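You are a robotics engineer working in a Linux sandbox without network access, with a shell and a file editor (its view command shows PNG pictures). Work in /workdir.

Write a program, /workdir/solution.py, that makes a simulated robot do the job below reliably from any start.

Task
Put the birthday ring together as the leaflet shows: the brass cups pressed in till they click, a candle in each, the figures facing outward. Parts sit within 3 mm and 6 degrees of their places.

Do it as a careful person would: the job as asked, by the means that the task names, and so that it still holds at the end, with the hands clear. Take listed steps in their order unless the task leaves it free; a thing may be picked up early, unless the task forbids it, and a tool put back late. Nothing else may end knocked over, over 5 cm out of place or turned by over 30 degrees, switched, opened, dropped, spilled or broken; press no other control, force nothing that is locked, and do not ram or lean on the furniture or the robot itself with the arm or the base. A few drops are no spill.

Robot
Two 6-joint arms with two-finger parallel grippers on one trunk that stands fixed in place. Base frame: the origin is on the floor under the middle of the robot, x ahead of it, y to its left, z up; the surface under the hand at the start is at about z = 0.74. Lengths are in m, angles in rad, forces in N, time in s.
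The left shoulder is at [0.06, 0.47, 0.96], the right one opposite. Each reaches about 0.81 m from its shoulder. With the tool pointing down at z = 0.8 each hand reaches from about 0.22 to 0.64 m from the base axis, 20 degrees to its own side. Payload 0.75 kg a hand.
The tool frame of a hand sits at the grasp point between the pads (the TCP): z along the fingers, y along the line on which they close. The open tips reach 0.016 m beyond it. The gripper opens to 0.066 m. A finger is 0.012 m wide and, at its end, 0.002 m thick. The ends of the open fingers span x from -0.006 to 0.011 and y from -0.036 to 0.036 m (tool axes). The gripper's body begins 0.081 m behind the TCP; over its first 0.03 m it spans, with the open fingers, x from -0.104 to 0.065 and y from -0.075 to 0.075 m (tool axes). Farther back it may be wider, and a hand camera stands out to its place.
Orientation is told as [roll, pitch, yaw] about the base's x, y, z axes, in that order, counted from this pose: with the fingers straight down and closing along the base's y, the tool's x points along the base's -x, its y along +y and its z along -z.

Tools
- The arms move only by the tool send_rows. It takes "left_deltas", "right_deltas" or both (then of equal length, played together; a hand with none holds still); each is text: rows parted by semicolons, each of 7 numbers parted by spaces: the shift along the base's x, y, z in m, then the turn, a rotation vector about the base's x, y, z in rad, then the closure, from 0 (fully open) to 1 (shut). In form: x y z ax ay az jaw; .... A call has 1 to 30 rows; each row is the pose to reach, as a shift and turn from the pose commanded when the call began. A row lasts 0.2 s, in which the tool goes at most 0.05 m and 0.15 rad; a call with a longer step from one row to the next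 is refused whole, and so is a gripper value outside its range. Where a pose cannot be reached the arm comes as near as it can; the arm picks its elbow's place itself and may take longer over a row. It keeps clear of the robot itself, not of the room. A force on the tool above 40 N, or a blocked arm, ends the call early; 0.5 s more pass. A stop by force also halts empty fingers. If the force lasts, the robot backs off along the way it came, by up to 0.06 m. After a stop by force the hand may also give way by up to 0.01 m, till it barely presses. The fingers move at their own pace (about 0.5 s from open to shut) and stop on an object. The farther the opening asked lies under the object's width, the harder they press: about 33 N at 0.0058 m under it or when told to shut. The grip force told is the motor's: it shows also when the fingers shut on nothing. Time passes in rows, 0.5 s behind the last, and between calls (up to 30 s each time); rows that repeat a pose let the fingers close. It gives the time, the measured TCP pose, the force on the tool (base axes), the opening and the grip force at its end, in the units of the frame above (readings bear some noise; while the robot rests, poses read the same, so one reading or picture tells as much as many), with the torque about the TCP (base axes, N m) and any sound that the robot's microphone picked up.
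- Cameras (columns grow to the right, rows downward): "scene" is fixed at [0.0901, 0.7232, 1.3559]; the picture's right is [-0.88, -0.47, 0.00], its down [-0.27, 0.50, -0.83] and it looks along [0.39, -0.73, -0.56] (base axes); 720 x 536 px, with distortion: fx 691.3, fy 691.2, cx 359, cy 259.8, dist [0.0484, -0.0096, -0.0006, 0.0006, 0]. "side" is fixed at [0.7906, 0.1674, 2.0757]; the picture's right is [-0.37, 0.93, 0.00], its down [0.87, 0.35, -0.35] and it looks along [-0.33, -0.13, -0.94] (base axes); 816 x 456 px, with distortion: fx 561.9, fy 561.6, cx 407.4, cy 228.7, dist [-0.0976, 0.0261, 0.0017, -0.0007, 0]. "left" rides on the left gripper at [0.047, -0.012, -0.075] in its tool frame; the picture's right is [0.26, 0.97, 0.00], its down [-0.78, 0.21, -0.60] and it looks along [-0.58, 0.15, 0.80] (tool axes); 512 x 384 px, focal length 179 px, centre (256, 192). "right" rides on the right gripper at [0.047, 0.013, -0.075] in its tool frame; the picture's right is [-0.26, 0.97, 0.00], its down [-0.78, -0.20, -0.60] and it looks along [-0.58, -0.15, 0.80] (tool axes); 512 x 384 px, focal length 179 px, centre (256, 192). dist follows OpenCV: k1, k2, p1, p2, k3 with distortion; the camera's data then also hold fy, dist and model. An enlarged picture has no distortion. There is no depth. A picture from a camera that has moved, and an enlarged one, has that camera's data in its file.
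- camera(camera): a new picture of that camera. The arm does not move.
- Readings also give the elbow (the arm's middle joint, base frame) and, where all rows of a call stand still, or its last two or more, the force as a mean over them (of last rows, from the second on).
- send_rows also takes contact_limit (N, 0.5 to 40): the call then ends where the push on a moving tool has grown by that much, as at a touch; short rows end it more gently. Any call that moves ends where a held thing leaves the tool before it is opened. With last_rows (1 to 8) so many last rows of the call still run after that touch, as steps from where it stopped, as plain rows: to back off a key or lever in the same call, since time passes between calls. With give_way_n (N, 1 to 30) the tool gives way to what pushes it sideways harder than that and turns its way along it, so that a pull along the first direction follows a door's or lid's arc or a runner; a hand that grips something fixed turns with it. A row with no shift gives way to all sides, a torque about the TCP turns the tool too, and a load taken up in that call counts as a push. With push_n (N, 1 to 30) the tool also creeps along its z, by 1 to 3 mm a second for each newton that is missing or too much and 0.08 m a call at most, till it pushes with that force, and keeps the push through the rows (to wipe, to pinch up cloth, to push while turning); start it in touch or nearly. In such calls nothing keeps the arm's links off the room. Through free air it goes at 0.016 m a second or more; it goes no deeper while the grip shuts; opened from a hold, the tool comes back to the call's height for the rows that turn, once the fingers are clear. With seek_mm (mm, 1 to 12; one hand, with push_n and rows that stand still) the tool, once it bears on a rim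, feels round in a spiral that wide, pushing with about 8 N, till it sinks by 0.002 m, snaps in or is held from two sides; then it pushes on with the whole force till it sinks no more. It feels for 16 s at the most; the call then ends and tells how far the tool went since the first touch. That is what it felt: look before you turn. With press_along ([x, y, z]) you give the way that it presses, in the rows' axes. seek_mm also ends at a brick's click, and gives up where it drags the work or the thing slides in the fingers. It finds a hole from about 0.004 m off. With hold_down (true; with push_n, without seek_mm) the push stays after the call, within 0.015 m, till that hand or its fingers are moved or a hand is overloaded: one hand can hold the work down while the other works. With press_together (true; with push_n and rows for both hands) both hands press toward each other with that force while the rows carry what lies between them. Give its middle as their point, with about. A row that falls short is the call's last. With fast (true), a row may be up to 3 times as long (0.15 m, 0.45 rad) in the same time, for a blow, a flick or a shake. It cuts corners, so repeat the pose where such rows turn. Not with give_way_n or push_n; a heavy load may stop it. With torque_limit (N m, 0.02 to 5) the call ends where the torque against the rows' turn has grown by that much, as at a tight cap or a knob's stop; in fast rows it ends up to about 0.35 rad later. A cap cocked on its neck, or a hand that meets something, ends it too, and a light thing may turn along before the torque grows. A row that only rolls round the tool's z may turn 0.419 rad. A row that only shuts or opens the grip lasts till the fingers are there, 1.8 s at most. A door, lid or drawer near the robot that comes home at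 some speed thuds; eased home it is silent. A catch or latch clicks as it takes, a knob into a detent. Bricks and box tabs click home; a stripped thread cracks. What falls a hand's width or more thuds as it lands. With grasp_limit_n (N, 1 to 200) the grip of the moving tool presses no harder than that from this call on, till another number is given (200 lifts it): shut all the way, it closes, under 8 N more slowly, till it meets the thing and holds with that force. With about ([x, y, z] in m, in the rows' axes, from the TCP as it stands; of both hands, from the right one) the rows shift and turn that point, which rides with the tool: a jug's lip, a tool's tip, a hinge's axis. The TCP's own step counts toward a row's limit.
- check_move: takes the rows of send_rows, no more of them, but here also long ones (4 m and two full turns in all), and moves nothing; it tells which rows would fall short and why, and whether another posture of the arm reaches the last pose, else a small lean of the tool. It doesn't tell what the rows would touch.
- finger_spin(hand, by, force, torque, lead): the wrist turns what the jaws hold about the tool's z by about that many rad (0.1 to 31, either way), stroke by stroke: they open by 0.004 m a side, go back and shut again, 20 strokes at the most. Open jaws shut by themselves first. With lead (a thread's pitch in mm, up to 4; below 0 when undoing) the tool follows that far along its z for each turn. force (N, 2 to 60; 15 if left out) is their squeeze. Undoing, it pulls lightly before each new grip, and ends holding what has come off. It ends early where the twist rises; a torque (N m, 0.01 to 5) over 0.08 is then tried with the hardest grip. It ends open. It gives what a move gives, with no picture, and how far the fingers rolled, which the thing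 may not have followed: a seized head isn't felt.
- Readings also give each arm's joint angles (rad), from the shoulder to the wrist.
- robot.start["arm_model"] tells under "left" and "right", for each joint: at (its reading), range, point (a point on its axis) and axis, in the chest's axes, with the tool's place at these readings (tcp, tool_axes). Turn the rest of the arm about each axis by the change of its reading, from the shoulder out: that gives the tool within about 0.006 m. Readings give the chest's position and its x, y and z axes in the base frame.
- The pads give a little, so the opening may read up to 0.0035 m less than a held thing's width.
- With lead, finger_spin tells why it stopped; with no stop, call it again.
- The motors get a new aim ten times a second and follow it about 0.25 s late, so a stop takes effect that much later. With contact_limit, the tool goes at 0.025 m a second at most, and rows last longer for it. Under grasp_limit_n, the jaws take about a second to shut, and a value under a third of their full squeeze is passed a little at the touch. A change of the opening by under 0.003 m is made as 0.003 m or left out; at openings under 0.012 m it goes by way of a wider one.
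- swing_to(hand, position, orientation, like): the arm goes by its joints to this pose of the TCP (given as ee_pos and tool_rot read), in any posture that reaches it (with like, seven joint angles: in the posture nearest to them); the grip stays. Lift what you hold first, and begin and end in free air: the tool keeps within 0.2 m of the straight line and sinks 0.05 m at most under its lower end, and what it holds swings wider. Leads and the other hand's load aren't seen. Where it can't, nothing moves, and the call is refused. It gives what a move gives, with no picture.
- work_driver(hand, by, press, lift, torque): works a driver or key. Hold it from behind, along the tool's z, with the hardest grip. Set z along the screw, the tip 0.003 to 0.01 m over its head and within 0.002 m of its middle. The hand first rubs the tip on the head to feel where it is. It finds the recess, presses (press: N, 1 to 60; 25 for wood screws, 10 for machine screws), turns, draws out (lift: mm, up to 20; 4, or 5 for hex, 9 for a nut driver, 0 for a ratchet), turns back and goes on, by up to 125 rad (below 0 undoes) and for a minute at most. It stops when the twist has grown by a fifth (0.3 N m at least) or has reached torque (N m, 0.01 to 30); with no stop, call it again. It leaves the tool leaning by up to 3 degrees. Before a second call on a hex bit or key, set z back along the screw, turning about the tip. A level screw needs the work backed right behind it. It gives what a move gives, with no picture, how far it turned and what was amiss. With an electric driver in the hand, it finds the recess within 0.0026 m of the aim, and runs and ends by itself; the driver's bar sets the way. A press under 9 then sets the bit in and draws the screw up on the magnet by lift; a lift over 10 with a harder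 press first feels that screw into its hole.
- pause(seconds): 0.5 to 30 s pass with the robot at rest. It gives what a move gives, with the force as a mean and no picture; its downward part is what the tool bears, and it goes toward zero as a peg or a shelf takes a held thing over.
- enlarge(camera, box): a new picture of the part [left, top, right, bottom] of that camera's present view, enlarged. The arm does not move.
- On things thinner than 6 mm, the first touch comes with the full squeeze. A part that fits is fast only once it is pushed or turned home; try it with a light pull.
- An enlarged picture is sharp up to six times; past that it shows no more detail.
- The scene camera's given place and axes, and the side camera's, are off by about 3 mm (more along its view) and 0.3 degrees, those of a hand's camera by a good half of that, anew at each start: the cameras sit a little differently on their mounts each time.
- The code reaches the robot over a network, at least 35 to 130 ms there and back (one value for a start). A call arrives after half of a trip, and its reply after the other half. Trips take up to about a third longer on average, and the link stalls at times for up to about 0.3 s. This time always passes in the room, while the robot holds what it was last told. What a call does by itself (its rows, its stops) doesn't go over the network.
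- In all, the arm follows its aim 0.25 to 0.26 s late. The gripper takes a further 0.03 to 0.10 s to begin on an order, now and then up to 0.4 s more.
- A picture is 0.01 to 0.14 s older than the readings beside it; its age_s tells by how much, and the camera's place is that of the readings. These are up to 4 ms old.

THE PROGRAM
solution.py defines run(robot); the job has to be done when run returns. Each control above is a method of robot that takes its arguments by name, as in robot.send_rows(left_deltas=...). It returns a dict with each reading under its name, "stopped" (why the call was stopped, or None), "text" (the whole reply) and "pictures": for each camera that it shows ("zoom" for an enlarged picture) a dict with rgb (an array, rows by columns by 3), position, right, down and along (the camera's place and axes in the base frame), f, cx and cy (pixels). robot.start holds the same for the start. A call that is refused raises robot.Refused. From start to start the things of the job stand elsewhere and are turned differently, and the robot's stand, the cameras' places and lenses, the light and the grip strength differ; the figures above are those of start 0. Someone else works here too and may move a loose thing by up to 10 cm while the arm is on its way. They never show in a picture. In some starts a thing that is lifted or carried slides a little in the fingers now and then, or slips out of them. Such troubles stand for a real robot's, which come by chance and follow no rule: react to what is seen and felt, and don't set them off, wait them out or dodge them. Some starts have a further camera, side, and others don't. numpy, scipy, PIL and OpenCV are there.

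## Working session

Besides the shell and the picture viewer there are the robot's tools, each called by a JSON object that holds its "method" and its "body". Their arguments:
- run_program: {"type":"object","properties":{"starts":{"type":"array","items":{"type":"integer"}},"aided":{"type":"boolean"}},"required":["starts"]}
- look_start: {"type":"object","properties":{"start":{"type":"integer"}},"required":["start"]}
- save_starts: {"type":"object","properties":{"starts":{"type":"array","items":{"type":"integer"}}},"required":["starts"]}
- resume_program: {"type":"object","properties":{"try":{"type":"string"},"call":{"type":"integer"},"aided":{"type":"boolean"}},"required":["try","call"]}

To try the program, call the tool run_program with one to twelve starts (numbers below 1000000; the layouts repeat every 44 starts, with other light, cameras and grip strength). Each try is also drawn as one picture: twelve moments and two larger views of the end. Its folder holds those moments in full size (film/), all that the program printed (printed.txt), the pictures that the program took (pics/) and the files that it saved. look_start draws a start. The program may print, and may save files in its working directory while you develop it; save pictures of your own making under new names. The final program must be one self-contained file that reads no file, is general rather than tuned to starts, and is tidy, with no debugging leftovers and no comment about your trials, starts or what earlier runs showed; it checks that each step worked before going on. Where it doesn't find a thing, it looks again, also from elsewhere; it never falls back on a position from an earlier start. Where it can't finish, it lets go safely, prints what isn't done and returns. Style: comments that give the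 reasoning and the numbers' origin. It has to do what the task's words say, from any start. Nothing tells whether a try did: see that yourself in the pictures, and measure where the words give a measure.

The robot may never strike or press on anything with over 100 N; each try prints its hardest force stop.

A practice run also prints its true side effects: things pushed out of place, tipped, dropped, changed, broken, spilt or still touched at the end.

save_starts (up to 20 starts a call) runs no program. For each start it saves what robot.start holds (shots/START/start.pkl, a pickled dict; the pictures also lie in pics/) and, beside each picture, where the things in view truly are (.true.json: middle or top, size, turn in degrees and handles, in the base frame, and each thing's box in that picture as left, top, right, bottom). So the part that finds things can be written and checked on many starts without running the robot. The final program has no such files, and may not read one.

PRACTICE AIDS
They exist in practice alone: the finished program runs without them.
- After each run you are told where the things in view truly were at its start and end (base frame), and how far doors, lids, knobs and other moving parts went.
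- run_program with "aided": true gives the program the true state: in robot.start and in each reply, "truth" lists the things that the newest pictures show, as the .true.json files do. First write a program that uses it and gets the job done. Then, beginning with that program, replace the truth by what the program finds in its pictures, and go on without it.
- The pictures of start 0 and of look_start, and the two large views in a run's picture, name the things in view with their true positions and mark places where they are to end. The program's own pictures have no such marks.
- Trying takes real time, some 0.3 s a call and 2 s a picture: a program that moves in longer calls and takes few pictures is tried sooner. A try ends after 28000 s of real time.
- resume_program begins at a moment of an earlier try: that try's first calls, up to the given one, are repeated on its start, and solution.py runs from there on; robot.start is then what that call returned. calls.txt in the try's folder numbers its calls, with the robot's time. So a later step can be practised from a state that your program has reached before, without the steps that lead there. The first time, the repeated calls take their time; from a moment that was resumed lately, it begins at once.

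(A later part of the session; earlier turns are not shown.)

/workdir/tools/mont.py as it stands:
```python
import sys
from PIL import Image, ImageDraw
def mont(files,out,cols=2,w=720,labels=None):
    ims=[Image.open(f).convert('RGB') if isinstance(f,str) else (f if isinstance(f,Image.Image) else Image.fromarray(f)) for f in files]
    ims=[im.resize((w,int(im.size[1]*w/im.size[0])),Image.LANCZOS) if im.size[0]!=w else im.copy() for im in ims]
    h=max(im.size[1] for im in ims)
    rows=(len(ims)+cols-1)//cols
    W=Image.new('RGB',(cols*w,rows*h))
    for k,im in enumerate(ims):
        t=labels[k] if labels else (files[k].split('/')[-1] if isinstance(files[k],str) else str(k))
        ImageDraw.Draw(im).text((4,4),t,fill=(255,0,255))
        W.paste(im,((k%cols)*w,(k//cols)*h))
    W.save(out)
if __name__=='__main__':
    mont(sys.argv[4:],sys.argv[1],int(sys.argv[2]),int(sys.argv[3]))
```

```bash
cd /workdir && grep -nE "^STEP|PRINT|pick |SURVEY|>>" runs/054_start14/log.txt | head -42 | cut -c1-230; rm -f /tmp/w/m.png; python3 tools/mont.py /tmp/w/m.png 4 400 runs/054_start14/o07[7-9]* runs/054_start14/o08[0-8]*
```

```text
10:SURVEY blue 0.565,0.030 y-3; green 0.582,0.232 y102; yellow 0.372,0.159 y-121; red 0.499,0.254 y-86; five 0.437,-0.224 y137; flower 0.448,-0.038 y15; heart 0.339,-0.086 y87; cup 0.463,-0.284; cup 0.394,-0.311; cup 0.432,-0.122;
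11:STEP call 64 t 96 the blue quarter ring [404. -64.] 30
12:  pick flower right lean -16 w 12.0 final False  [447.8 -38. ] -> [ 335. -280.] elbow 1.16 2.10 
19:STEP call 82 t 154 the blue quarter ring [404. -64.] 30
20:  pick heart right lean -16 w 12.0 final False  [339.1 -86.4] -> [335.  65.] elbow 1.75 1.05 
27:STEP call 97 t 174 the blue quarter ring [404. -64.] 30
28:  pick cup right lean 0 w 25.0 final False  [ 432.  -121.8] -> [ 440. -370.] elbow 1.31 1.91 
36:PRINT Looking again, since the cup is not where it was.
40:STEP call 129 t 217 the blue quarter ring [404. -64.] 30
41:  pick blue right lean -40 w 44.0 final False  [565.4  30.3] -> [380. -40.] elbow 0.96 1.50 
48:STEP call 146 t 250 the blue quarter ring [404. -64.] 30
49:  pick blue right lean 0 w 44.0 final True  [378.9 -41. ] -> [363.   7.] elbow 1.32 1.20 
56:STEP call 162 t 270 the green quarter ring [404.1 -63.2] 30
57:  pick green left lean -24 w 44.0 final True  [581.5 231.7] -> [ 333.3 -104.7] elbow 1.21 1.02 
71:STEP call 195 t 318 the yellow quarter ring [402.8 -64. ] 29
72:  pick yellow left lean -32 w 44.0 final False  [371.5 158.6] -> [440. -85.] elbow 1.89 0.99 
79:STEP call 213 t 349 the yellow quarter ring [402.8 -64. ] 29
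80:  pick yellow right lean 0 w 44.0 final True  [439.6 -84.7] -> [ 444.3 -133.6] elbow 1.12 1.31 
90:STEP call 243 t 392 the red quarter ring [403.1 -65.7] 29
91:  pick red left lean -24 w 44.0 final True  [498.6 254.2] -> [472.9 -23. ] elbow 1.64 0.95 
118:STEP call 317 t 481 a cup in the blue quarter ring [402.1 -63.3] 29
119:  pick cup left lean 24 w 25.0 final True  [567.3 116.3] -> [392.4  18.1] elbow 1.16 1.25 
129:STEP call 339 t 514 a cup in the blue quarter ring [402.9 -63.1] 29
135:    >> 351 send_rows heard: snap
137:STEP call 352 t 534 a cup in the green quarter ring [402.5 -62.8] 30
138:  pick cup right lean 0 w 25.0 final True  [ 342.6 -214.7] -> [321.1 -72.9] elbow 1.96 1.51 
148:STEP call 380 t 569 a cup in the green quarter ring [401.7 -63.2] 30
151:    >> 386 send_rows heard: snap
153:STEP call 387 t 578 a cup in the green quarter ring [402.1 -62.9] 30
154:  pick cup right lean 0 w 25.0 final True  [ 394.5 -311.2] -> [ 351.2 -127.9] elbow 2.01 1.64 
164:STEP call 406 t 599 a cup in the green quarter ring [401.3 -63.7] 30
170:    >> 425 send_rows heard: snap
172:STEP call 426 t 621 a cup in the yellow quarter ring [401.7 -63.5] 30
173:  pick cup right lean 8 w 25.0 final True  [ 462.7 -284. ] -> [ 465.9 -114.6] elbow 1.57 1.14 
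183:STEP call 451 t 650 a cup in the yellow quarter ring [402.1 -62.6] 30
186:    >> 458 send_rows heard: snap
188:STEP call 459 t 662 a cup in the red quarter ring [402.8 -63.2] 30
189:  pick cup right lean 32 w 25.0 final True  [ 432.8 -368.1] -> [484.5 -54.2] elbow 1.78 1.18 LYING
205:PRINT Looking again, since the cup does not sit right.
228:SURVEY five 0.437,-0.225 y137; flower 0.336,-0.278 y135; heart 0.335,0.065 y44; cup 0.645,-0.494; candle 0.590,-0.114; candle 0.613,-0.230; candle 0.621,-0.268; candle 0.605,-0.191; candle 0.597,-0.153
229:STEP call 650 t 995 a cup in the red quarter ring [402.  -62.4] 30
230:  pick cup right lean 16 w 25.0 final True  [ 645.1 -493.6] -> [483.7 -53.1] elbow 1.15 1.13 
```

```bash
cd /workdir && wc -l src/* && ls tools keep
```

```text
      0 src/__pycache__
    118 src/a_geometry.py
    176 src/b_shapes.py
    336 src/c_vision.py
    297 src/d_arm.py
    250 src/e_finding.py
    128 src/f_table.py
    178 src/g_room.py
    337 src/h_world.py
      6 src/header.txt
    176 src/i_plan.py
    280 src/j_errand.py
    326 src/k_job.py
   2608 totalwc: src/__pycache__: Is a directory
```

```bash
cd /workdir && cat src/header.txt src/a_geometry.py src/b_shapes.py
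```

```text
"""Puts the birthday ring together: four quarters, five cups, five candles and three figures.

The hands' own cameras do all the seeing. A first tour over the table finds the parts and shows how
far each arm truly lies from its readings. Then the leaflet's steps are done in their order, each as
look, pick, look, place and look again; whatever has moved, slid or dropped is searched for anew.
"""
import contextlib
import itertools

import cv2
import numpy as np
from scipy import ndimage

MM = 1e-3
DEG = np.pi / 180
TABLE = 0.74                       # height of the table top, as the task gives it
UP = np.array([0.0, 0.0, 1.0])
DOWN = np.diag([-1.0, 1.0, -1.0])  # tool axes with the fingers straight down


# ---------------------------------------------------------------- poses

def turn(vector):
    """Rotation matrix of a rotation vector."""
    return cv2.Rodrigues(np.asarray(vector, float))[0]


def turn_vector(R):
    """Rotation vector of a rotation matrix."""
    axis = 0.5 * np.array([R[2, 1] - R[1, 2], R[0, 2] - R[2, 0], R[1, 0] - R[0, 1]])
    sine, cosine = np.linalg.norm(axis), 0.5 * (np.trace(R) - 1)
    if cosine < -0.99:
        return cv2.Rodrigues(np.ascontiguousarray(R))[0].ravel()
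    return axis * (np.arctan2(sine, cosine) / sine if sine > 1e-12 else 1.0)


def rotation(angle, i, j):
    """Rotations from axis i toward axis j, for one angle or an array of them."""
    R = np.tile(np.eye(3), np.shape(angle) + (1, 1))
    R[..., i, i] = R[..., j, j] = np.cos(angle)
    R[..., j, i], R[..., i, j] = np.sin(angle), -np.sin(angle)
    return R


def rot_x(angle):
    return rotation(angle, 1, 2)


def rot_y(angle):
    return rotation(angle, 2, 0)


def rot_z(angle):
    return rotation(angle, 0, 1)


def pose(R=None, p=(0, 0, 0)):
    T = np.eye(4)
    if R is not None:
        T[:3, :3] = R
    T[:3, 3] = p
    return T


def inverse(T):
    # Transposing would do it, but lets rounding errors multiply where a pose is moved again and again.
    return np.linalg.inv(T)


def apply(T, points):
    if T.ndim > 2:
        return points @ T[:, :3, :3].swapaxes(1, 2) + T[:, None, :3, 3]
    return np.asarray(points) @ T[:3, :3].T + T[:3, 3]


def shifted(T, shift):
    return pose(T[:3, :3], T[:3, 3] + shift)


def nudged(T, step):
    """T moved by a shift and a turn about its own origin, both in base axes."""
    return pose(turn(step[3:]) @ T[:3, :3], T[:3, 3] + step[:3])


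def difference(T, origin):
    """The step for which nudged(origin, step) is T."""
    return np.r_[T[:3, 3] - origin[:3, 3], turn_vector(T[:3, :3] @ origin[:3, :3].T)]


def flat(x, y, yaw=0.0, z=TABLE):
    return pose(rot_z(yaw), (x, y, z))


def yaw_of(T):
    return np.arctan2(T[1, 0], T[0, 0])


def lean_of(T):
    """Angle between a thing's own z axis and the vertical."""
    return np.arccos(np.clip(T[2, 2], -1, 1))


def wrap(angle):
    return (angle + np.pi) % (2 * np.pi) - np.pi


def unit(v):
    return v / np.maximum(np.linalg.norm(v, axis=-1, keepdims=True), 1e-12)


def norm(v):
    return np.linalg.norm(v, axis=-1)


def cross(a, b):
    return np.stack([a[..., 1] * b[..., 2] - a[..., 2] * b[..., 1],
                     a[..., 2] * b[..., 0] - a[..., 0] * b[..., 2],
                     a[..., 0] * b[..., 1] - a[..., 1] * b[..., 0]], -1)


def aligning(a, b):
    """The smallest rotation that takes the direction a to the direction b."""
    axis = cross(a, b)
    return turn(unit(axis) * np.arctan2(norm(axis), a @ b))
from a_geometry import *


# ---------------------------------------------------------------- shapes of the parts
# All sizes were measured in enlarged pictures of the parts. A part's origin lies under its
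# middle, with z up. A quarter has y outward and its knob at +x; a figure's front faces -y.

class Solid:
    """A closed surface through a stack of rings, each running counter-clockwise."""

    def __init__(self, rings, colour):
        self.colour = colour
        self.rings = a = np.asarray(rings, float) * MM
        b = np.roll(a, -1, 1)
        self.quads = np.stack([a[:-1], b[:-1], b[1:], a[1:]], 2)
        caps = [np.broadcast_to(sign * cross(a[i], b[i]).sum(0), a[:1].shape)
                for i, sign in ((0, -1), (-1, 1))]
        self.normals = unit(np.concatenate([caps[0], cross(b[1:] - a[:-1], a[1:] - b[:-1]), caps[1]]))
        self.middles = np.concatenate([a[:1], self.quads.mean(2), a[-1:]])

    def facing(self, eye):
        return ((eye - self.middles) * self.normals).sum(-1) > 0

    def contour(self, eye):
        """The edges between faces turned to the eye and faces turned away, solid on the left."""
        front = self.facing(eye)
        a, b = self.rings, np.roll(self.rings, -1, 1)
        above, below = front[1:] & ~front[:-1], front[:-1] & ~front[1:]
        side, before = front[1:-1], np.roll(front[1:-1], 1, 1)
        rising, falling = before & ~side, side & ~before
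        return (np.concatenate([a[above], b[below], a[:-1][rising], a[1:][falling]]),
                np.concatenate([b[above], a[below], a[1:][rising], a[:-1][falling]]))


def arc(x, y, radius, start, end, count):
    angle = np.linspace(start, end, count) * DEG
    return np.c_[x + radius * np.cos(angle), y + radius * np.sin(angle)]


def lathe(profile, colour):
    circle = arc(0, 0, 1, 0, 360, 33)[:-1]
    return Solid([np.c_[circle * r, np.full(len(circle), z)] for r, z in profile], colour)


def plate(outline, colour):
    """A figure's plate: its outline in x and z, 12 mm thick."""
    x, z = np.asarray(outline, float).T
    return Solid([np.c_[x, np.full(len(x), y), z] for y in (6.0, -6.0)], colour)


RING_RADIUS = 82 * MM              # the circle through the holes; the ring is 44 mm wide
RING_HEIGHT = 18 * MM
HOLES = np.array([[side * RING_RADIUS * np.sin(22.5 * DEG),
                   RING_RADIUS * (np.cos(22.5 * DEG) - 1), RING_HEIGHT] for side in (1, -1)])
HOLE_RADIUS = 8.25 * MM
CHAMFER = 0.8 * MM                 # on the upper edges of a quarter and of its holes
NEXT_QUARTER = pose(rot_z(np.pi / 2), (-RING_RADIUS, -RING_RADIUS, 0))
KNOB = (rot_z(45 * DEG) @ [82, -9, 0] - [0, 82, 0]) * MM
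SOCKET = apply(NEXT_QUARTER, KNOB)


def quarter_outline(inset, gap=0.2, knob=7.5, neck=4.5, socket=8.0, slot=5.0, reach=9.0):
    """Outline in mm, drawn in the first quadrant round the ring's centre and then turned."""
    outer, inner, end = 104 - inset, 60 + inset, gap + inset
    knob, neck, socket, slot = knob - inset, neck - inset, socket + inset, slot + inset
    a, b = np.arcsin(end / outer) / DEG, np.arcsin(end / inner) / DEG
    k, s = np.arcsin(neck / knob) / DEG, np.arcsin(slot / socket) / DEG
    points = np.vstack([
        arc(0, 0, outer, a, 90 - a, 31), [[end, 82 + slot]],
        arc(reach, 82, socket, 180 - s, s - 180, 19), [[end, 82 - slot]],
        arc(0, 0, inner, 90 - b, b, 23), [[82 - neck, end]],
        arc(82, -reach, knob, 90 + k, 450 - k, 19), [[82 + neck, end]]])
    return points @ rot_z(45 * DEG)[:2, :2].T - [0, 82]


def quarter_solids(colour):
    return [Solid([np.c_[o, np.full(len(o), z)] for o, z in
                   ((quarter_outline(0), 0), (quarter_outline(0), 17.2), (quarter_outline(0.8), 18))],
                  colour)]


def heart_outline():
    t = np.linspace(2.4, -2.4, 37)
    return np.c_[20.8 * np.sin(t) ** 3,
                 32.5 + 1.3 * (13 * np.cos(t) - 5 * np.cos(2 * t) - 2 * np.cos(3 * t) - np.cos(4 * t))]


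def flower_outline():
    petals = [arc(12.7 * np.cos(a * DEG), 35.6 + 12.7 * np.sin(a * DEG), 8.7, a - 77, a + 77, 9)[:-1]
              for a in (-30, 30, 90, 150, 210)]
    return np.vstack(petals + [[[-8.5, 20.9], [-6.5, 17], [6.5, 17]]])


FIVE_OUTLINE = np.array([
    (7, 16.5), (10, 19.5), (12, 25), (12.5, 32), (12, 40), (10, 45.5), (7, 48), (3, 48.8), (0, 48.3),
    (-2.2, 46.5), (-2.2, 52.6), (11, 52.6), (11, 62), (-11.7, 62), (-12, 36.5), (-2.3, 36.5),
    (-2, 38.5), (0, 40.3), (2.2, 38), (2.2, 25.5), (0, 23.2), (-2.2, 25.5), (-2.3, 32), (-12.5, 32),
    (-12.3, 24), (-10.5, 19.5), (-7, 16.5)])
# Turned parts are given by their radius at each height.
PEG = [(7, 0), (8, 1), (8, 11), (11, 11), (11, 14.5), (8, 17)]
CUP = [(7, 0), (8, 1), (8, 10), (10.5, 10), (12.5, 25)]
# How far each part goes into its hole, a candle into its cup, or a knob into its socket.
DEPTH = {"cup": 10 * MM, "candle": 15 * MM, "five": 11 * MM, "flower": 11 * MM, "heart": 11 * MM}
CUP_HEIGHT = 25 * MM
CUP_RIM, CUP_MOUTH, CUP_FLOOR = 12.5 * MM, 7.4 * MM, 6.3 * MM     # radii
CANDLE = [(5, 0), (6, 1.2), (6, 72), (2, 80)]

# A finger's cross-sections in the tool frame: z, x from and to, and y from and to beyond half
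# the opening. They were fitted to the fingers' silhouettes in the hand cameras' pictures.
FINGER = np.array([(-72, -18, 17, 12, 27), (-58, -24, 20, 7.7, 28), (-50, -25, 29.5, 6.6, 25),
                   (-42, -22, 23.5, 5.2, 23), (-34, -17.5, 18.5, 4.1, 23), (0, -7.7, 12.7, 1.1, 7.1),
                   (16, -1, 7.3, 0.1, 1)])
OPEN = 66 * MM


def finger_solids(width, sections=FINGER):
    solids = []
    for side in (1, -1):
        rings = []
        for z, x0, x1, *across in sections:
            y0, y1 = sorted(side * (width / 2 / MM + y) for y in across)
            rings.append([(x0, y0, z), (x1, y0, z), (x1, y1, z), (x0, y1, z)])
        solids.append(Solid(rings, "dark"))
    return solids


SOLIDS = {colour: quarter_solids(colour) for colour in ("blue", "green", "yellow", "red")}
SOLIDS.update(cup=[lathe(CUP, "brass")], candle=[lathe(CANDLE, "wax")],
              five=[plate(FIVE_OUTLINE, "purple"), lathe(PEG, "wood")],
              flower=[plate(flower_outline(), "orange"), lathe(PEG, "wood")],
              heart=[plate(heart_outline(), "pink"), lathe(PEG, "wood")],
              fingertips=finger_solids(OPEN, FINGER[-3:]))
QUARTERS = ("blue", "green", "yellow", "red")
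FIGURES = ("five", "flower", "heart")
DEPTH.update(dict.fromkeys(QUARTERS, RING_HEIGHT))


def points_within(outline, spacing):
    """A grid of points (mm) that lie well inside an outline."""
    contour = np.asarray(outline, np.float32)
    steps = np.arange(-30, 31) * float(spacing)
    return np.array([(u, v) for u in steps for v in steps
                     if cv2.pointPolygonTest(contour, (u, v), True) > 1.5])


def core_points(kind):
    """Points inside the coloured body of a part."""
    if kind in QUARTERS:
        return np.insert(points_within(quarter_outline(0), 8), 2, 10, axis=1) * MM
    if kind == "candle":
        return np.outer(np.arange(15, 68, 4), UP) * MM
    if kind == "cup":
        section = points_within(CUP + [(-r, z) for r, z in CUP[::-1]], 4)
        return np.vstack([np.insert(section, axis, 0, axis=1) for axis in (0, 1)]) * MM
    return np.insert(points_within(SOLIDS[kind][0].rings[0][:, ::2] / MM, 5), 1, 0, axis=1) * MM


def corners(kind):
    return np.vstack([solid.rings.reshape(-1, 3) for solid in SOLIDS[kind]])


def resting_poses(kind, on_ring=False):
    """The ways in which a part can rest on the table, upright first, or also on and in the ring."""
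    tips = {"cup": (0, 80, 180), "candle": (0, 90)}.get(kind, (0,) if kind in QUARTERS else (0, 97, -97))
    poses = [pose(rot_x(tip * DEG)) for tip in tips]
    poses = [shifted(T, UP * (TABLE - apply(T, corners(kind))[:, 2].min())) for T in poses]
    if on_ring and kind not in QUARTERS:
        seat = RING_HEIGHT - DEPTH[kind] + (CUP_HEIGHT - DEPTH["cup"]) * (kind == "candle")
        poses += [shifted(T, UP * RING_HEIGHT) for T in poses] + [shifted(poses[0], UP * seat)]
    if kind == "candle":
        poses[0][2, 3] += 5 * MM   # in its rack a candle stands on 5 mm of wood
    return poses


COUNTS = dict.fromkeys(QUARTERS + FIGURES, 1) | {"cup": 5, "candle": 5}
CORES = {kind: core_points(kind) for kind in COUNTS}
```

```bash
cd /workdir && cat src/c_vision.py
```

```text
from b_shapes import *


# ---------------------------------------------------------------- pictures

# Hue and strength of each colour in the plane (log R/G, log B/G), with the table as white:
# hue, half width of the hue (degrees), and the strengths between which it is that colour.
# Yellow lies at -78 degrees, but turns to -95 where bright light burns out its red.
COLOURS = {"blue": (134, 22, 0.20, 9), "green": (-138, 25, 0.20, 9), "yellow": (-84, 18, 0.36, 9),
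           "red": (-2, 14, 0.36, 9), "brass": (-73, 15, 0.40, 9), "orange": (-48, 13, 0.48, 9),
           "pink": (17, 20, 0.20, 0.62), "purple": (63, 20, 0.22, 9), "wax": (-72, 11, 0.14, 0.42),
           "wood": (-58, 22, 0.16, 0.70)}


def chroma(rgb):
    level = np.log(rgb + 8.0)      # the 8 keeps the grain of dark pixels from counting as colour
    return level[..., 0] - level[..., 1], level[..., 2] - level[..., 1]


def likeness(rgb, colour):
    """How much white-balanced pixels look like a colour, from 0 to 1."""
    hue, width, weakest, strongest = COLOURS[colour]
    a, b = chroma(rgb)
    strength = np.hypot(a, b)
    off = np.abs(wrap(np.arctan2(b, a) - hue * DEG)) / (width * DEG)
    return (np.clip(2.0 - 1.5 * off, 0, 1) * np.clip((strength / weakest - 0.7) / 0.6, 0, 1)
            * np.clip((1.15 - strength / strongest) / 0.3, 0, 1))


class View:
    """A picture with its camera; T takes camera axes (right, down, along) to the base frame."""

    def __init__(self, picture, white):
        self.T = pose(np.c_[picture["right"], picture["down"], picture["along"]], picture["position"])
        u, _, vt = np.linalg.svd(self.T[:3, :3])
        self.T[:3, :3] = u @ vt
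        self.f = picture["f"]
        self.centre = np.array([picture["cx"], picture["cy"]]) - 0.5
        self.raw = np.asarray(picture["rgb"])
        self.size = np.array(self.raw.shape[1::-1])
        self.hidden = np.zeros(self.raw.shape[:2], np.uint8)
        self.balance(white)

    def balance(self, white):
        # Burnt-out pixels have lost the light's colour cast, so they are left as they are.
        rgb = cv2.GaussianBlur(self.raw.astype(np.float32), (0, 0), 0.6)
        burnt = np.clip((rgb.min(2, keepdims=True) - 205) / 45, 0, 1)
        self.rgb = (rgb / (white + burnt * (1 - white))).astype(np.float32)
        self.maps = {}

    def likeness(self, colour):
        if colour not in self.maps:
            self.maps[colour] = (255 * likeness(self.rgb, colour)).astype(np.uint8)
        return self.maps[colour].astype(np.float32) / 255

    def project(self, points):
        local = (points - self.T[:3, 3]) @ self.T[:3, :3]
        return local[..., :2] / np.maximum(local[..., 2:], 0.003) * self.f + self.centre

    def depth(self, points):
        return (points - self.T[:3, 3]) @ self.T[:3, 2]

    def ray(self, pixels):
        d = (np.asarray(pixels, float) - self.centre) / self.f
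        return np.concatenate([d, np.ones_like(d[..., :1])], -1) @ self.T[:3, :3].T

    def on_plane(self, pixels, z):
        d = self.ray(pixels)
        return self.T[:3, 3] + d * ((z - self.T[2, 3]) / np.minimum(d[..., 2:], -1e-3))

    def inside(self, pixels, border=0):
        return ((pixels >= border) & (pixels <= self.size - 1 - border)).all(-1)

    def sample(self, pixels, image=None):
        """The picture's values on a two-dimensional array of pixels."""
        return cv2.remap(self.rgb if image is None else image, pixels.astype(np.float32), None,
                         cv2.INTER_LINEAR, borderMode=cv2.BORDER_REPLICATE)

    def lookup(self, mask, pixels):
        u, v = np.clip(np.rint(pixels), 0, self.size - 1).astype(int).T
        return mask[v, u] > 0

    def draw(self, solids, T):
        """The silhouette of solids at the pose T."""
        mask = np.zeros_like(self.hidden)
        eye = apply(inverse(T), self.T[:3, 3])
        for solid in solids:
            front = solid.facing(eye)
            corners = [solid.rings[i][None] for i in (0, -1) if front[i, 0]]
            for faces in corners + [solid.quads[front[1:-1]]]:
                points = apply(T, faces)
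                points = points[(self.depth(points) > 0.003).all(-1)]
                pixels = np.rint(np.clip(self.project(points), -3000, 3000) * 8).astype(np.int32)
                shown = ((pixels.max(1) > 0) & (pixels.min(1) < 8 * self.size)).all(-1)
                for polygon in pixels[shown]:
                    cv2.fillPoly(mask, [polygon], 1, shift=3)
        return mask


def table_white(rgb):
    """The light's colour cast, taken from the commonest pale colour in a picture."""
    pixels = rgb[::3, ::3].reshape(-1, 3).astype(np.float32)
    pixels = pixels[(pixels.min(1) > 85) & (pixels.max(1) < 245)]
    if len(pixels) < 200:
        return np.ones(3, np.float32)
    a, b = chroma(pixels)
    near = np.hypot(a - 0.04, b + 0.06) < 0.2
    for _ in range(4):
        if near.sum() < 100:
            return np.ones(3, np.float32)
        near = np.hypot(a - np.median(a[near]), b - np.median(b[near])) < 0.05
    return np.median(pixels[near] / pixels[near].mean(1, keepdims=True), 0)


# ---------------------------------------------------------------- fitting shapes to pictures

def spread(shift, tilt, axes=np.eye(3)):
    """Information matrix of a pose from its standard deviations along and about some axes."""
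    blocks = [axes @ np.diag(1.0 / np.square(np.broadcast_to(s, 3))) @ axes.T for s in (shift, tilt)]
    return np.block([[blocks[0], np.zeros((3, 3))], [np.zeros((3, 3)), blocks[1]]])


class Body:
    """A shape whose pose is being fitted, with what was known of that pose before.

    Sunk is the length of its foot that may be hidden in a hole. Cups holds the poses, in a
    quarter's own frame, of the cups that sit in it.
    """

    def __init__(self, kind, T, prior, sunk=-1.0):
        self.kind, self.T, self.before, self.prior, self.sunk = kind, T.copy(), T.copy(), prior, sunk
        self.cups = []
        self.count = self.matched = 0

    def pieces(self):
        return [self] + [Body("cup", self.T @ seat, None, DEPTH["cup"] + 0.5 * MM) for seat in self.cups]

    @property
    def score(self):
        """The share of the outline in view that lies on edges of the right colour."""
        return self.matched / max(self.count, 12)


def outline_points(view, body, cover, low_cover, spacing=4.0):
    """Points on a body's outline: places, outward normals in the picture, and their colours.

    Cover marks the pixels where something hides the body, low_cover where only its foot.
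    """
    solids = SOLIDS[body.kind]
    eye = apply(inverse(body.T), view.T[:3, 3])
    own = view.draw(solids, body.T)
    found = []
    for solid in solids:
        a, b = (apply(body.T, ends) for ends in solid.contour(eye))
        keep = (view.depth(a) > 0.01) & (view.depth(b) > 0.01)
        a, b = a[keep], b[keep]
        along = view.project(b) - view.project(a)
        length = np.minimum(norm(along), 300)
        ends = np.cumsum(length)
        if len(ends) == 0 or ends[-1] < spacing:
            continue
        at = np.arange(spacing / 2, ends[-1], max(spacing, ends[-1] / 400))
        edge = np.searchsorted(ends, at)
        points = b[edge] + (a - b)[edge] * ((ends[edge] - at) / length[edge])[:, None]
        normals = unit(along[edge])[:, ::-1] * [-1, 1]
        keep = (~view.lookup(own, view.project(points) + 2.0 * normals)
                & ((points - body.T[:3, 3]) @ body.T[:3, 2] > body.sunk))
        found.append((points[keep], normals[keep], solid.colour))
    if body.kind in QUARTERS:
        found += [hole_points(view, body.T, hole, spacing) for hole in HOLES]
    if body.kind == "cup" and eye[2] > 0.5 * norm(eye) and view.f / norm(eye) > 2500:
        found = cup_points(view, body.T, *found[0][:2], spacing)
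    result = []
    for points, normals, colour in found:
        pixels = view.project(points)
        keep = (view.inside(pixels, 4) & ~view.lookup(cover, pixels)
                & ~(view.lookup(low_cover, pixels) & (points[:, 2] < TABLE + RING_HEIGHT - 4 * MM)))
        if keep.any():
            result.append((points[keep], normals[keep], colour))
    return result


def hole_points(view, T, hole, spacing):
    """The rim of a hole's dark bore, which on the near side may hide behind the chamfer."""
    eye = apply(inverse(T), view.T[:3, 3]) - hole
    size = view.f * HOLE_RADIUS / norm(eye)
    if eye[2] < 0.3 * norm(eye) or size < 5 or view.depth(apply(T, hole)) < 0.02:
        return np.zeros((0, 3)), np.zeros((0, 2)), "dark"
    out = round_about(size, spacing)
    upper = (out @ eye - HOLE_RADIUS > eye[2])[:, None]
    local = hole + out * HOLE_RADIUS + np.where(upper, out * CHAMFER, -UP * CHAMFER)
    return *circle_points(view, T, local, out), "dark"


def cup_points(view, T, points, normals, spacing):
    """From close above, a cup's wall mirrors what lies round it, so only its edges tell: the rim,
    the mouth of its dark bore, and what shows of the bore's floor, which gives the tilt."""
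    eye = apply(inverse(T), view.T[:3, 3])
    wall = apply(inverse(T), points)[:, 2] < CUP_HEIGHT - 0.5 * MM
    found = [(points[wall], normals[wall], "any")]
    for radius, depth, colour in ((CUP_RIM, 0, "any"), (CUP_MOUTH, 0, "dark"), (CUP_FLOOR, DEPTH["candle"], "any")):
        out = round_about(view.f * radius / norm(eye), spacing)
        local = out * radius + UP * (CUP_HEIGHT - depth)
        at_mouth = local + (eye - local) * depth / (eye[2] - local[0, 2])
        shown = (norm(at_mouth[:, :2]) < CUP_MOUTH - 0.6 * MM) | (depth == 0)
        found.append((*circle_points(view, T, local[shown], out[shown]), colour))
    return found


def round_about(size, spacing):
    """Level directions that are evenly spaced round a circle of this radius in pixels."""
    angle = np.linspace(0, 2 * np.pi, int(np.clip(2 * np.pi * size / spacing, 8, 48)), endpoint=False)
    return np.c_[np.cos(angle), np.sin(angle), 0 * angle]


def circle_points(view, T, local, out):
    points = apply(T, local)
    along = view.project(apply(T, local + 0.1 * MM * cross(UP, out))) - view.project(points)
    return points, unit(along)[:, ::-1] * [-1, 1]


def find_edges(view, pixels, normals, colour, reach):
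    """For each outline point, the distance along its normal to the best edge, and its quality."""
    half = 2
    step = max(reach / 24, 1.0)
    count = int(np.ceil(reach / step))
    t = np.arange(-count - half - 1, count + half + 2) * step
    line = pixels[:, None] + t[None, :, None] * normals[:, None]
    across = (normals[:, ::-1] * [-1, 1])[:, None]
    rgb = (view.sample(line - across) + view.sample(line) + view.sample(line + across)) / 3
    index = np.arange(half + 1, len(t) - half - 1)
    inner, outer = rgb[:, index - half], rgb[:, index + half]
    level = np.log(rgb + 12)
    slope = norm(level[:, index + 1] - level[:, index - 1])
    strength = slope / (slope + 0.12)
    if colour == "any":
        quality = strength ** 2
    elif colour == "dark":
        fits = np.clip((np.log(outer.sum(-1) + 30) - np.log(inner.sum(-1) + 30)) / 0.25, 0, 1)
        quality = strength * fits
    else:
        like = likeness(rgb, colour)
        within = np.maximum(like[:, index - half], like[:, index - half - 1])
        beyond = np.minimum(like[:, index + half], like[:, index + half + 1])
        # Against a background of a like colour only the edge itself tells, so it counts less.
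        quality = strength * within * (1 - 0.7 * beyond)
    best = np.argmax(quality * (1 - 0.35 * (t[index] / (count * step)) ** 2), 1)
    rows = np.arange(len(best))
    # The edge lies where the blend from the inner to the outer colour changes fastest.
    blend = (rgb * unit(outer - inner)[rows, best][:, None]).sum(-1)
    rise = np.maximum(np.diff(blend, axis=1), 0)
    window = index[best][:, None] + np.arange(-half, half)
    weight = rise[rows[:, None], window] ** 2 + 1e-9
    offset = ((t[window] + step / 2) * weight).sum(1) / weight.sum(1)
    return offset, quality[rows, best]


def fit(views, bodies, camera_prior=None, others=(), reaches=(12, 6, 3, 3)):
    """Move the bodies, and the camera if it has a prior, till outlines lie on the edges seen.

    With a camera prior, all views come from one place. The search narrows through reaches (pixels).
    Others are (kind, pose) of things that may stand in front. Returns the information matrix.
    """
    start = views[0].T.copy()
    size = 6 * (len(bodies) + 1)
    for reach in reaches:
        matches = []
        for view in views:
            eye = view.T[:3, 3]
            things = [(piece, body) for body in bodies for piece in body.pieces()]
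            things += [(Body(kind, T, None), None) for kind, T in others]
            things.sort(key=lambda thing: nearness(thing[0], eye))
            cover = view.hidden.copy()
            masks = [view.draw(SOLIDS[piece.kind], piece.T) for piece, _ in things]
            low = [lies_low(piece) for piece, _ in things]
            for i, (piece, body) in enumerate(things):
                if body is not None:
                    low_cover = sum((mask for j, mask in enumerate(masks) if low[i] and low[j] and j != i),
                                    np.zeros_like(cover))
                    for points, normals, colour in outline_points(view, piece, cover, low_cover):
                        pixels = view.project(points)
                        offset, quality = find_edges(view, pixels, normals, colour, reach)
                        matches.append((view, body, apply(inverse(body.T), points), normals,
                                        pixels + offset[:, None] * normals, quality))
                if not low[i]:
                    cover |= cv2.dilate(masks[i], np.ones((5, 5), np.uint8))
        for softness in (0.6, 0.3, 0.15):
            H, g = np.zeros((size, size)), np.zeros(size)
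            H[:6, :6] = np.eye(6) * 1e14 if camera_prior is None else camera_prior
            g[:6] = -H[:6, :6] @ difference(views[0].T, start)
            for i, body in enumerate(bodies):
                k = slice(6 * i + 6, 6 * i + 12)
                H[k, k], g[k] = body.prior, -body.prior @ difference(body.T, body.before)
                body.count = body.matched = 0
            for view, body, local, normals, edges, quality in matches:
                points = apply(body.T, local)
                pixels = view.project(points)
                miss = ((edges - pixels) * normals).sum(1)
                slant = ((pixels - view.centre) * normals).sum(1, keepdims=True)
                push = np.c_[normals * view.f, -slant] @ view.T[:3, :3].T / view.depth(points)[:, None]
                J = np.c_[-push, -cross(points - view.T[:3, 3], push),
                          push, cross(points - body.T[:3, 3], push)]
                # An edge is good to about a pixel, and a shape to 0.2 mm; neighbours err alike.
                grain = np.hypot(0.7, 0.2 * MM * view.f / view.depth(points))
                scale = np.maximum(grain, softness * reach)
                weight = (np.clip((quality - 0.08) / 0.3, 0, 1) / (1 + (miss / scale) ** 2) ** 2
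                          / (2 * scale) ** 2)
                # Glare and rounded edges make a whole outline up to 0.3 mm too wide or narrow,
                # which must not be taken for distance; so what that explains is left out.
                swell = 0.25 * MM * view.f / view.depth(points)
                weighted = J.T * weight
                weighted -= np.outer(weighted @ swell, weight * swell) / (1 + weight @ swell ** 2)
                k = np.r_[0:6, 6 * bodies.index(body) + 6 + np.arange(6)]
                H[np.ix_(k, k)] += weighted @ J
                g[k] += weighted @ miss
                body.count += len(miss)
                body.matched += int(((np.abs(miss) < 2 * grain) & (quality > 0.15)).sum())
            step = np.linalg.solve(H, g)
            if camera_prior is not None:
                camera = nudged(views[0].T, step[:6])
                for view in views:
                    view.T = camera
            for i, body in enumerate(bodies):
                body.T = nudged(body.T, step[6 * i + 6:6 * i + 12])
    return H


def lies_low(body):
    return body.kind in QUARTERS and body.T[2, 3] < TABLE + 4 * MM


def nearness(body, eye):
    """Sorts things from front to back; quarters on the table lie under everything else."""
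    if lies_low(body):
        return 10.0
    return norm(body.T[:2, 3] - eye[:2]) - 5 * max(body.T[2, 3] - TABLE, 0)
```

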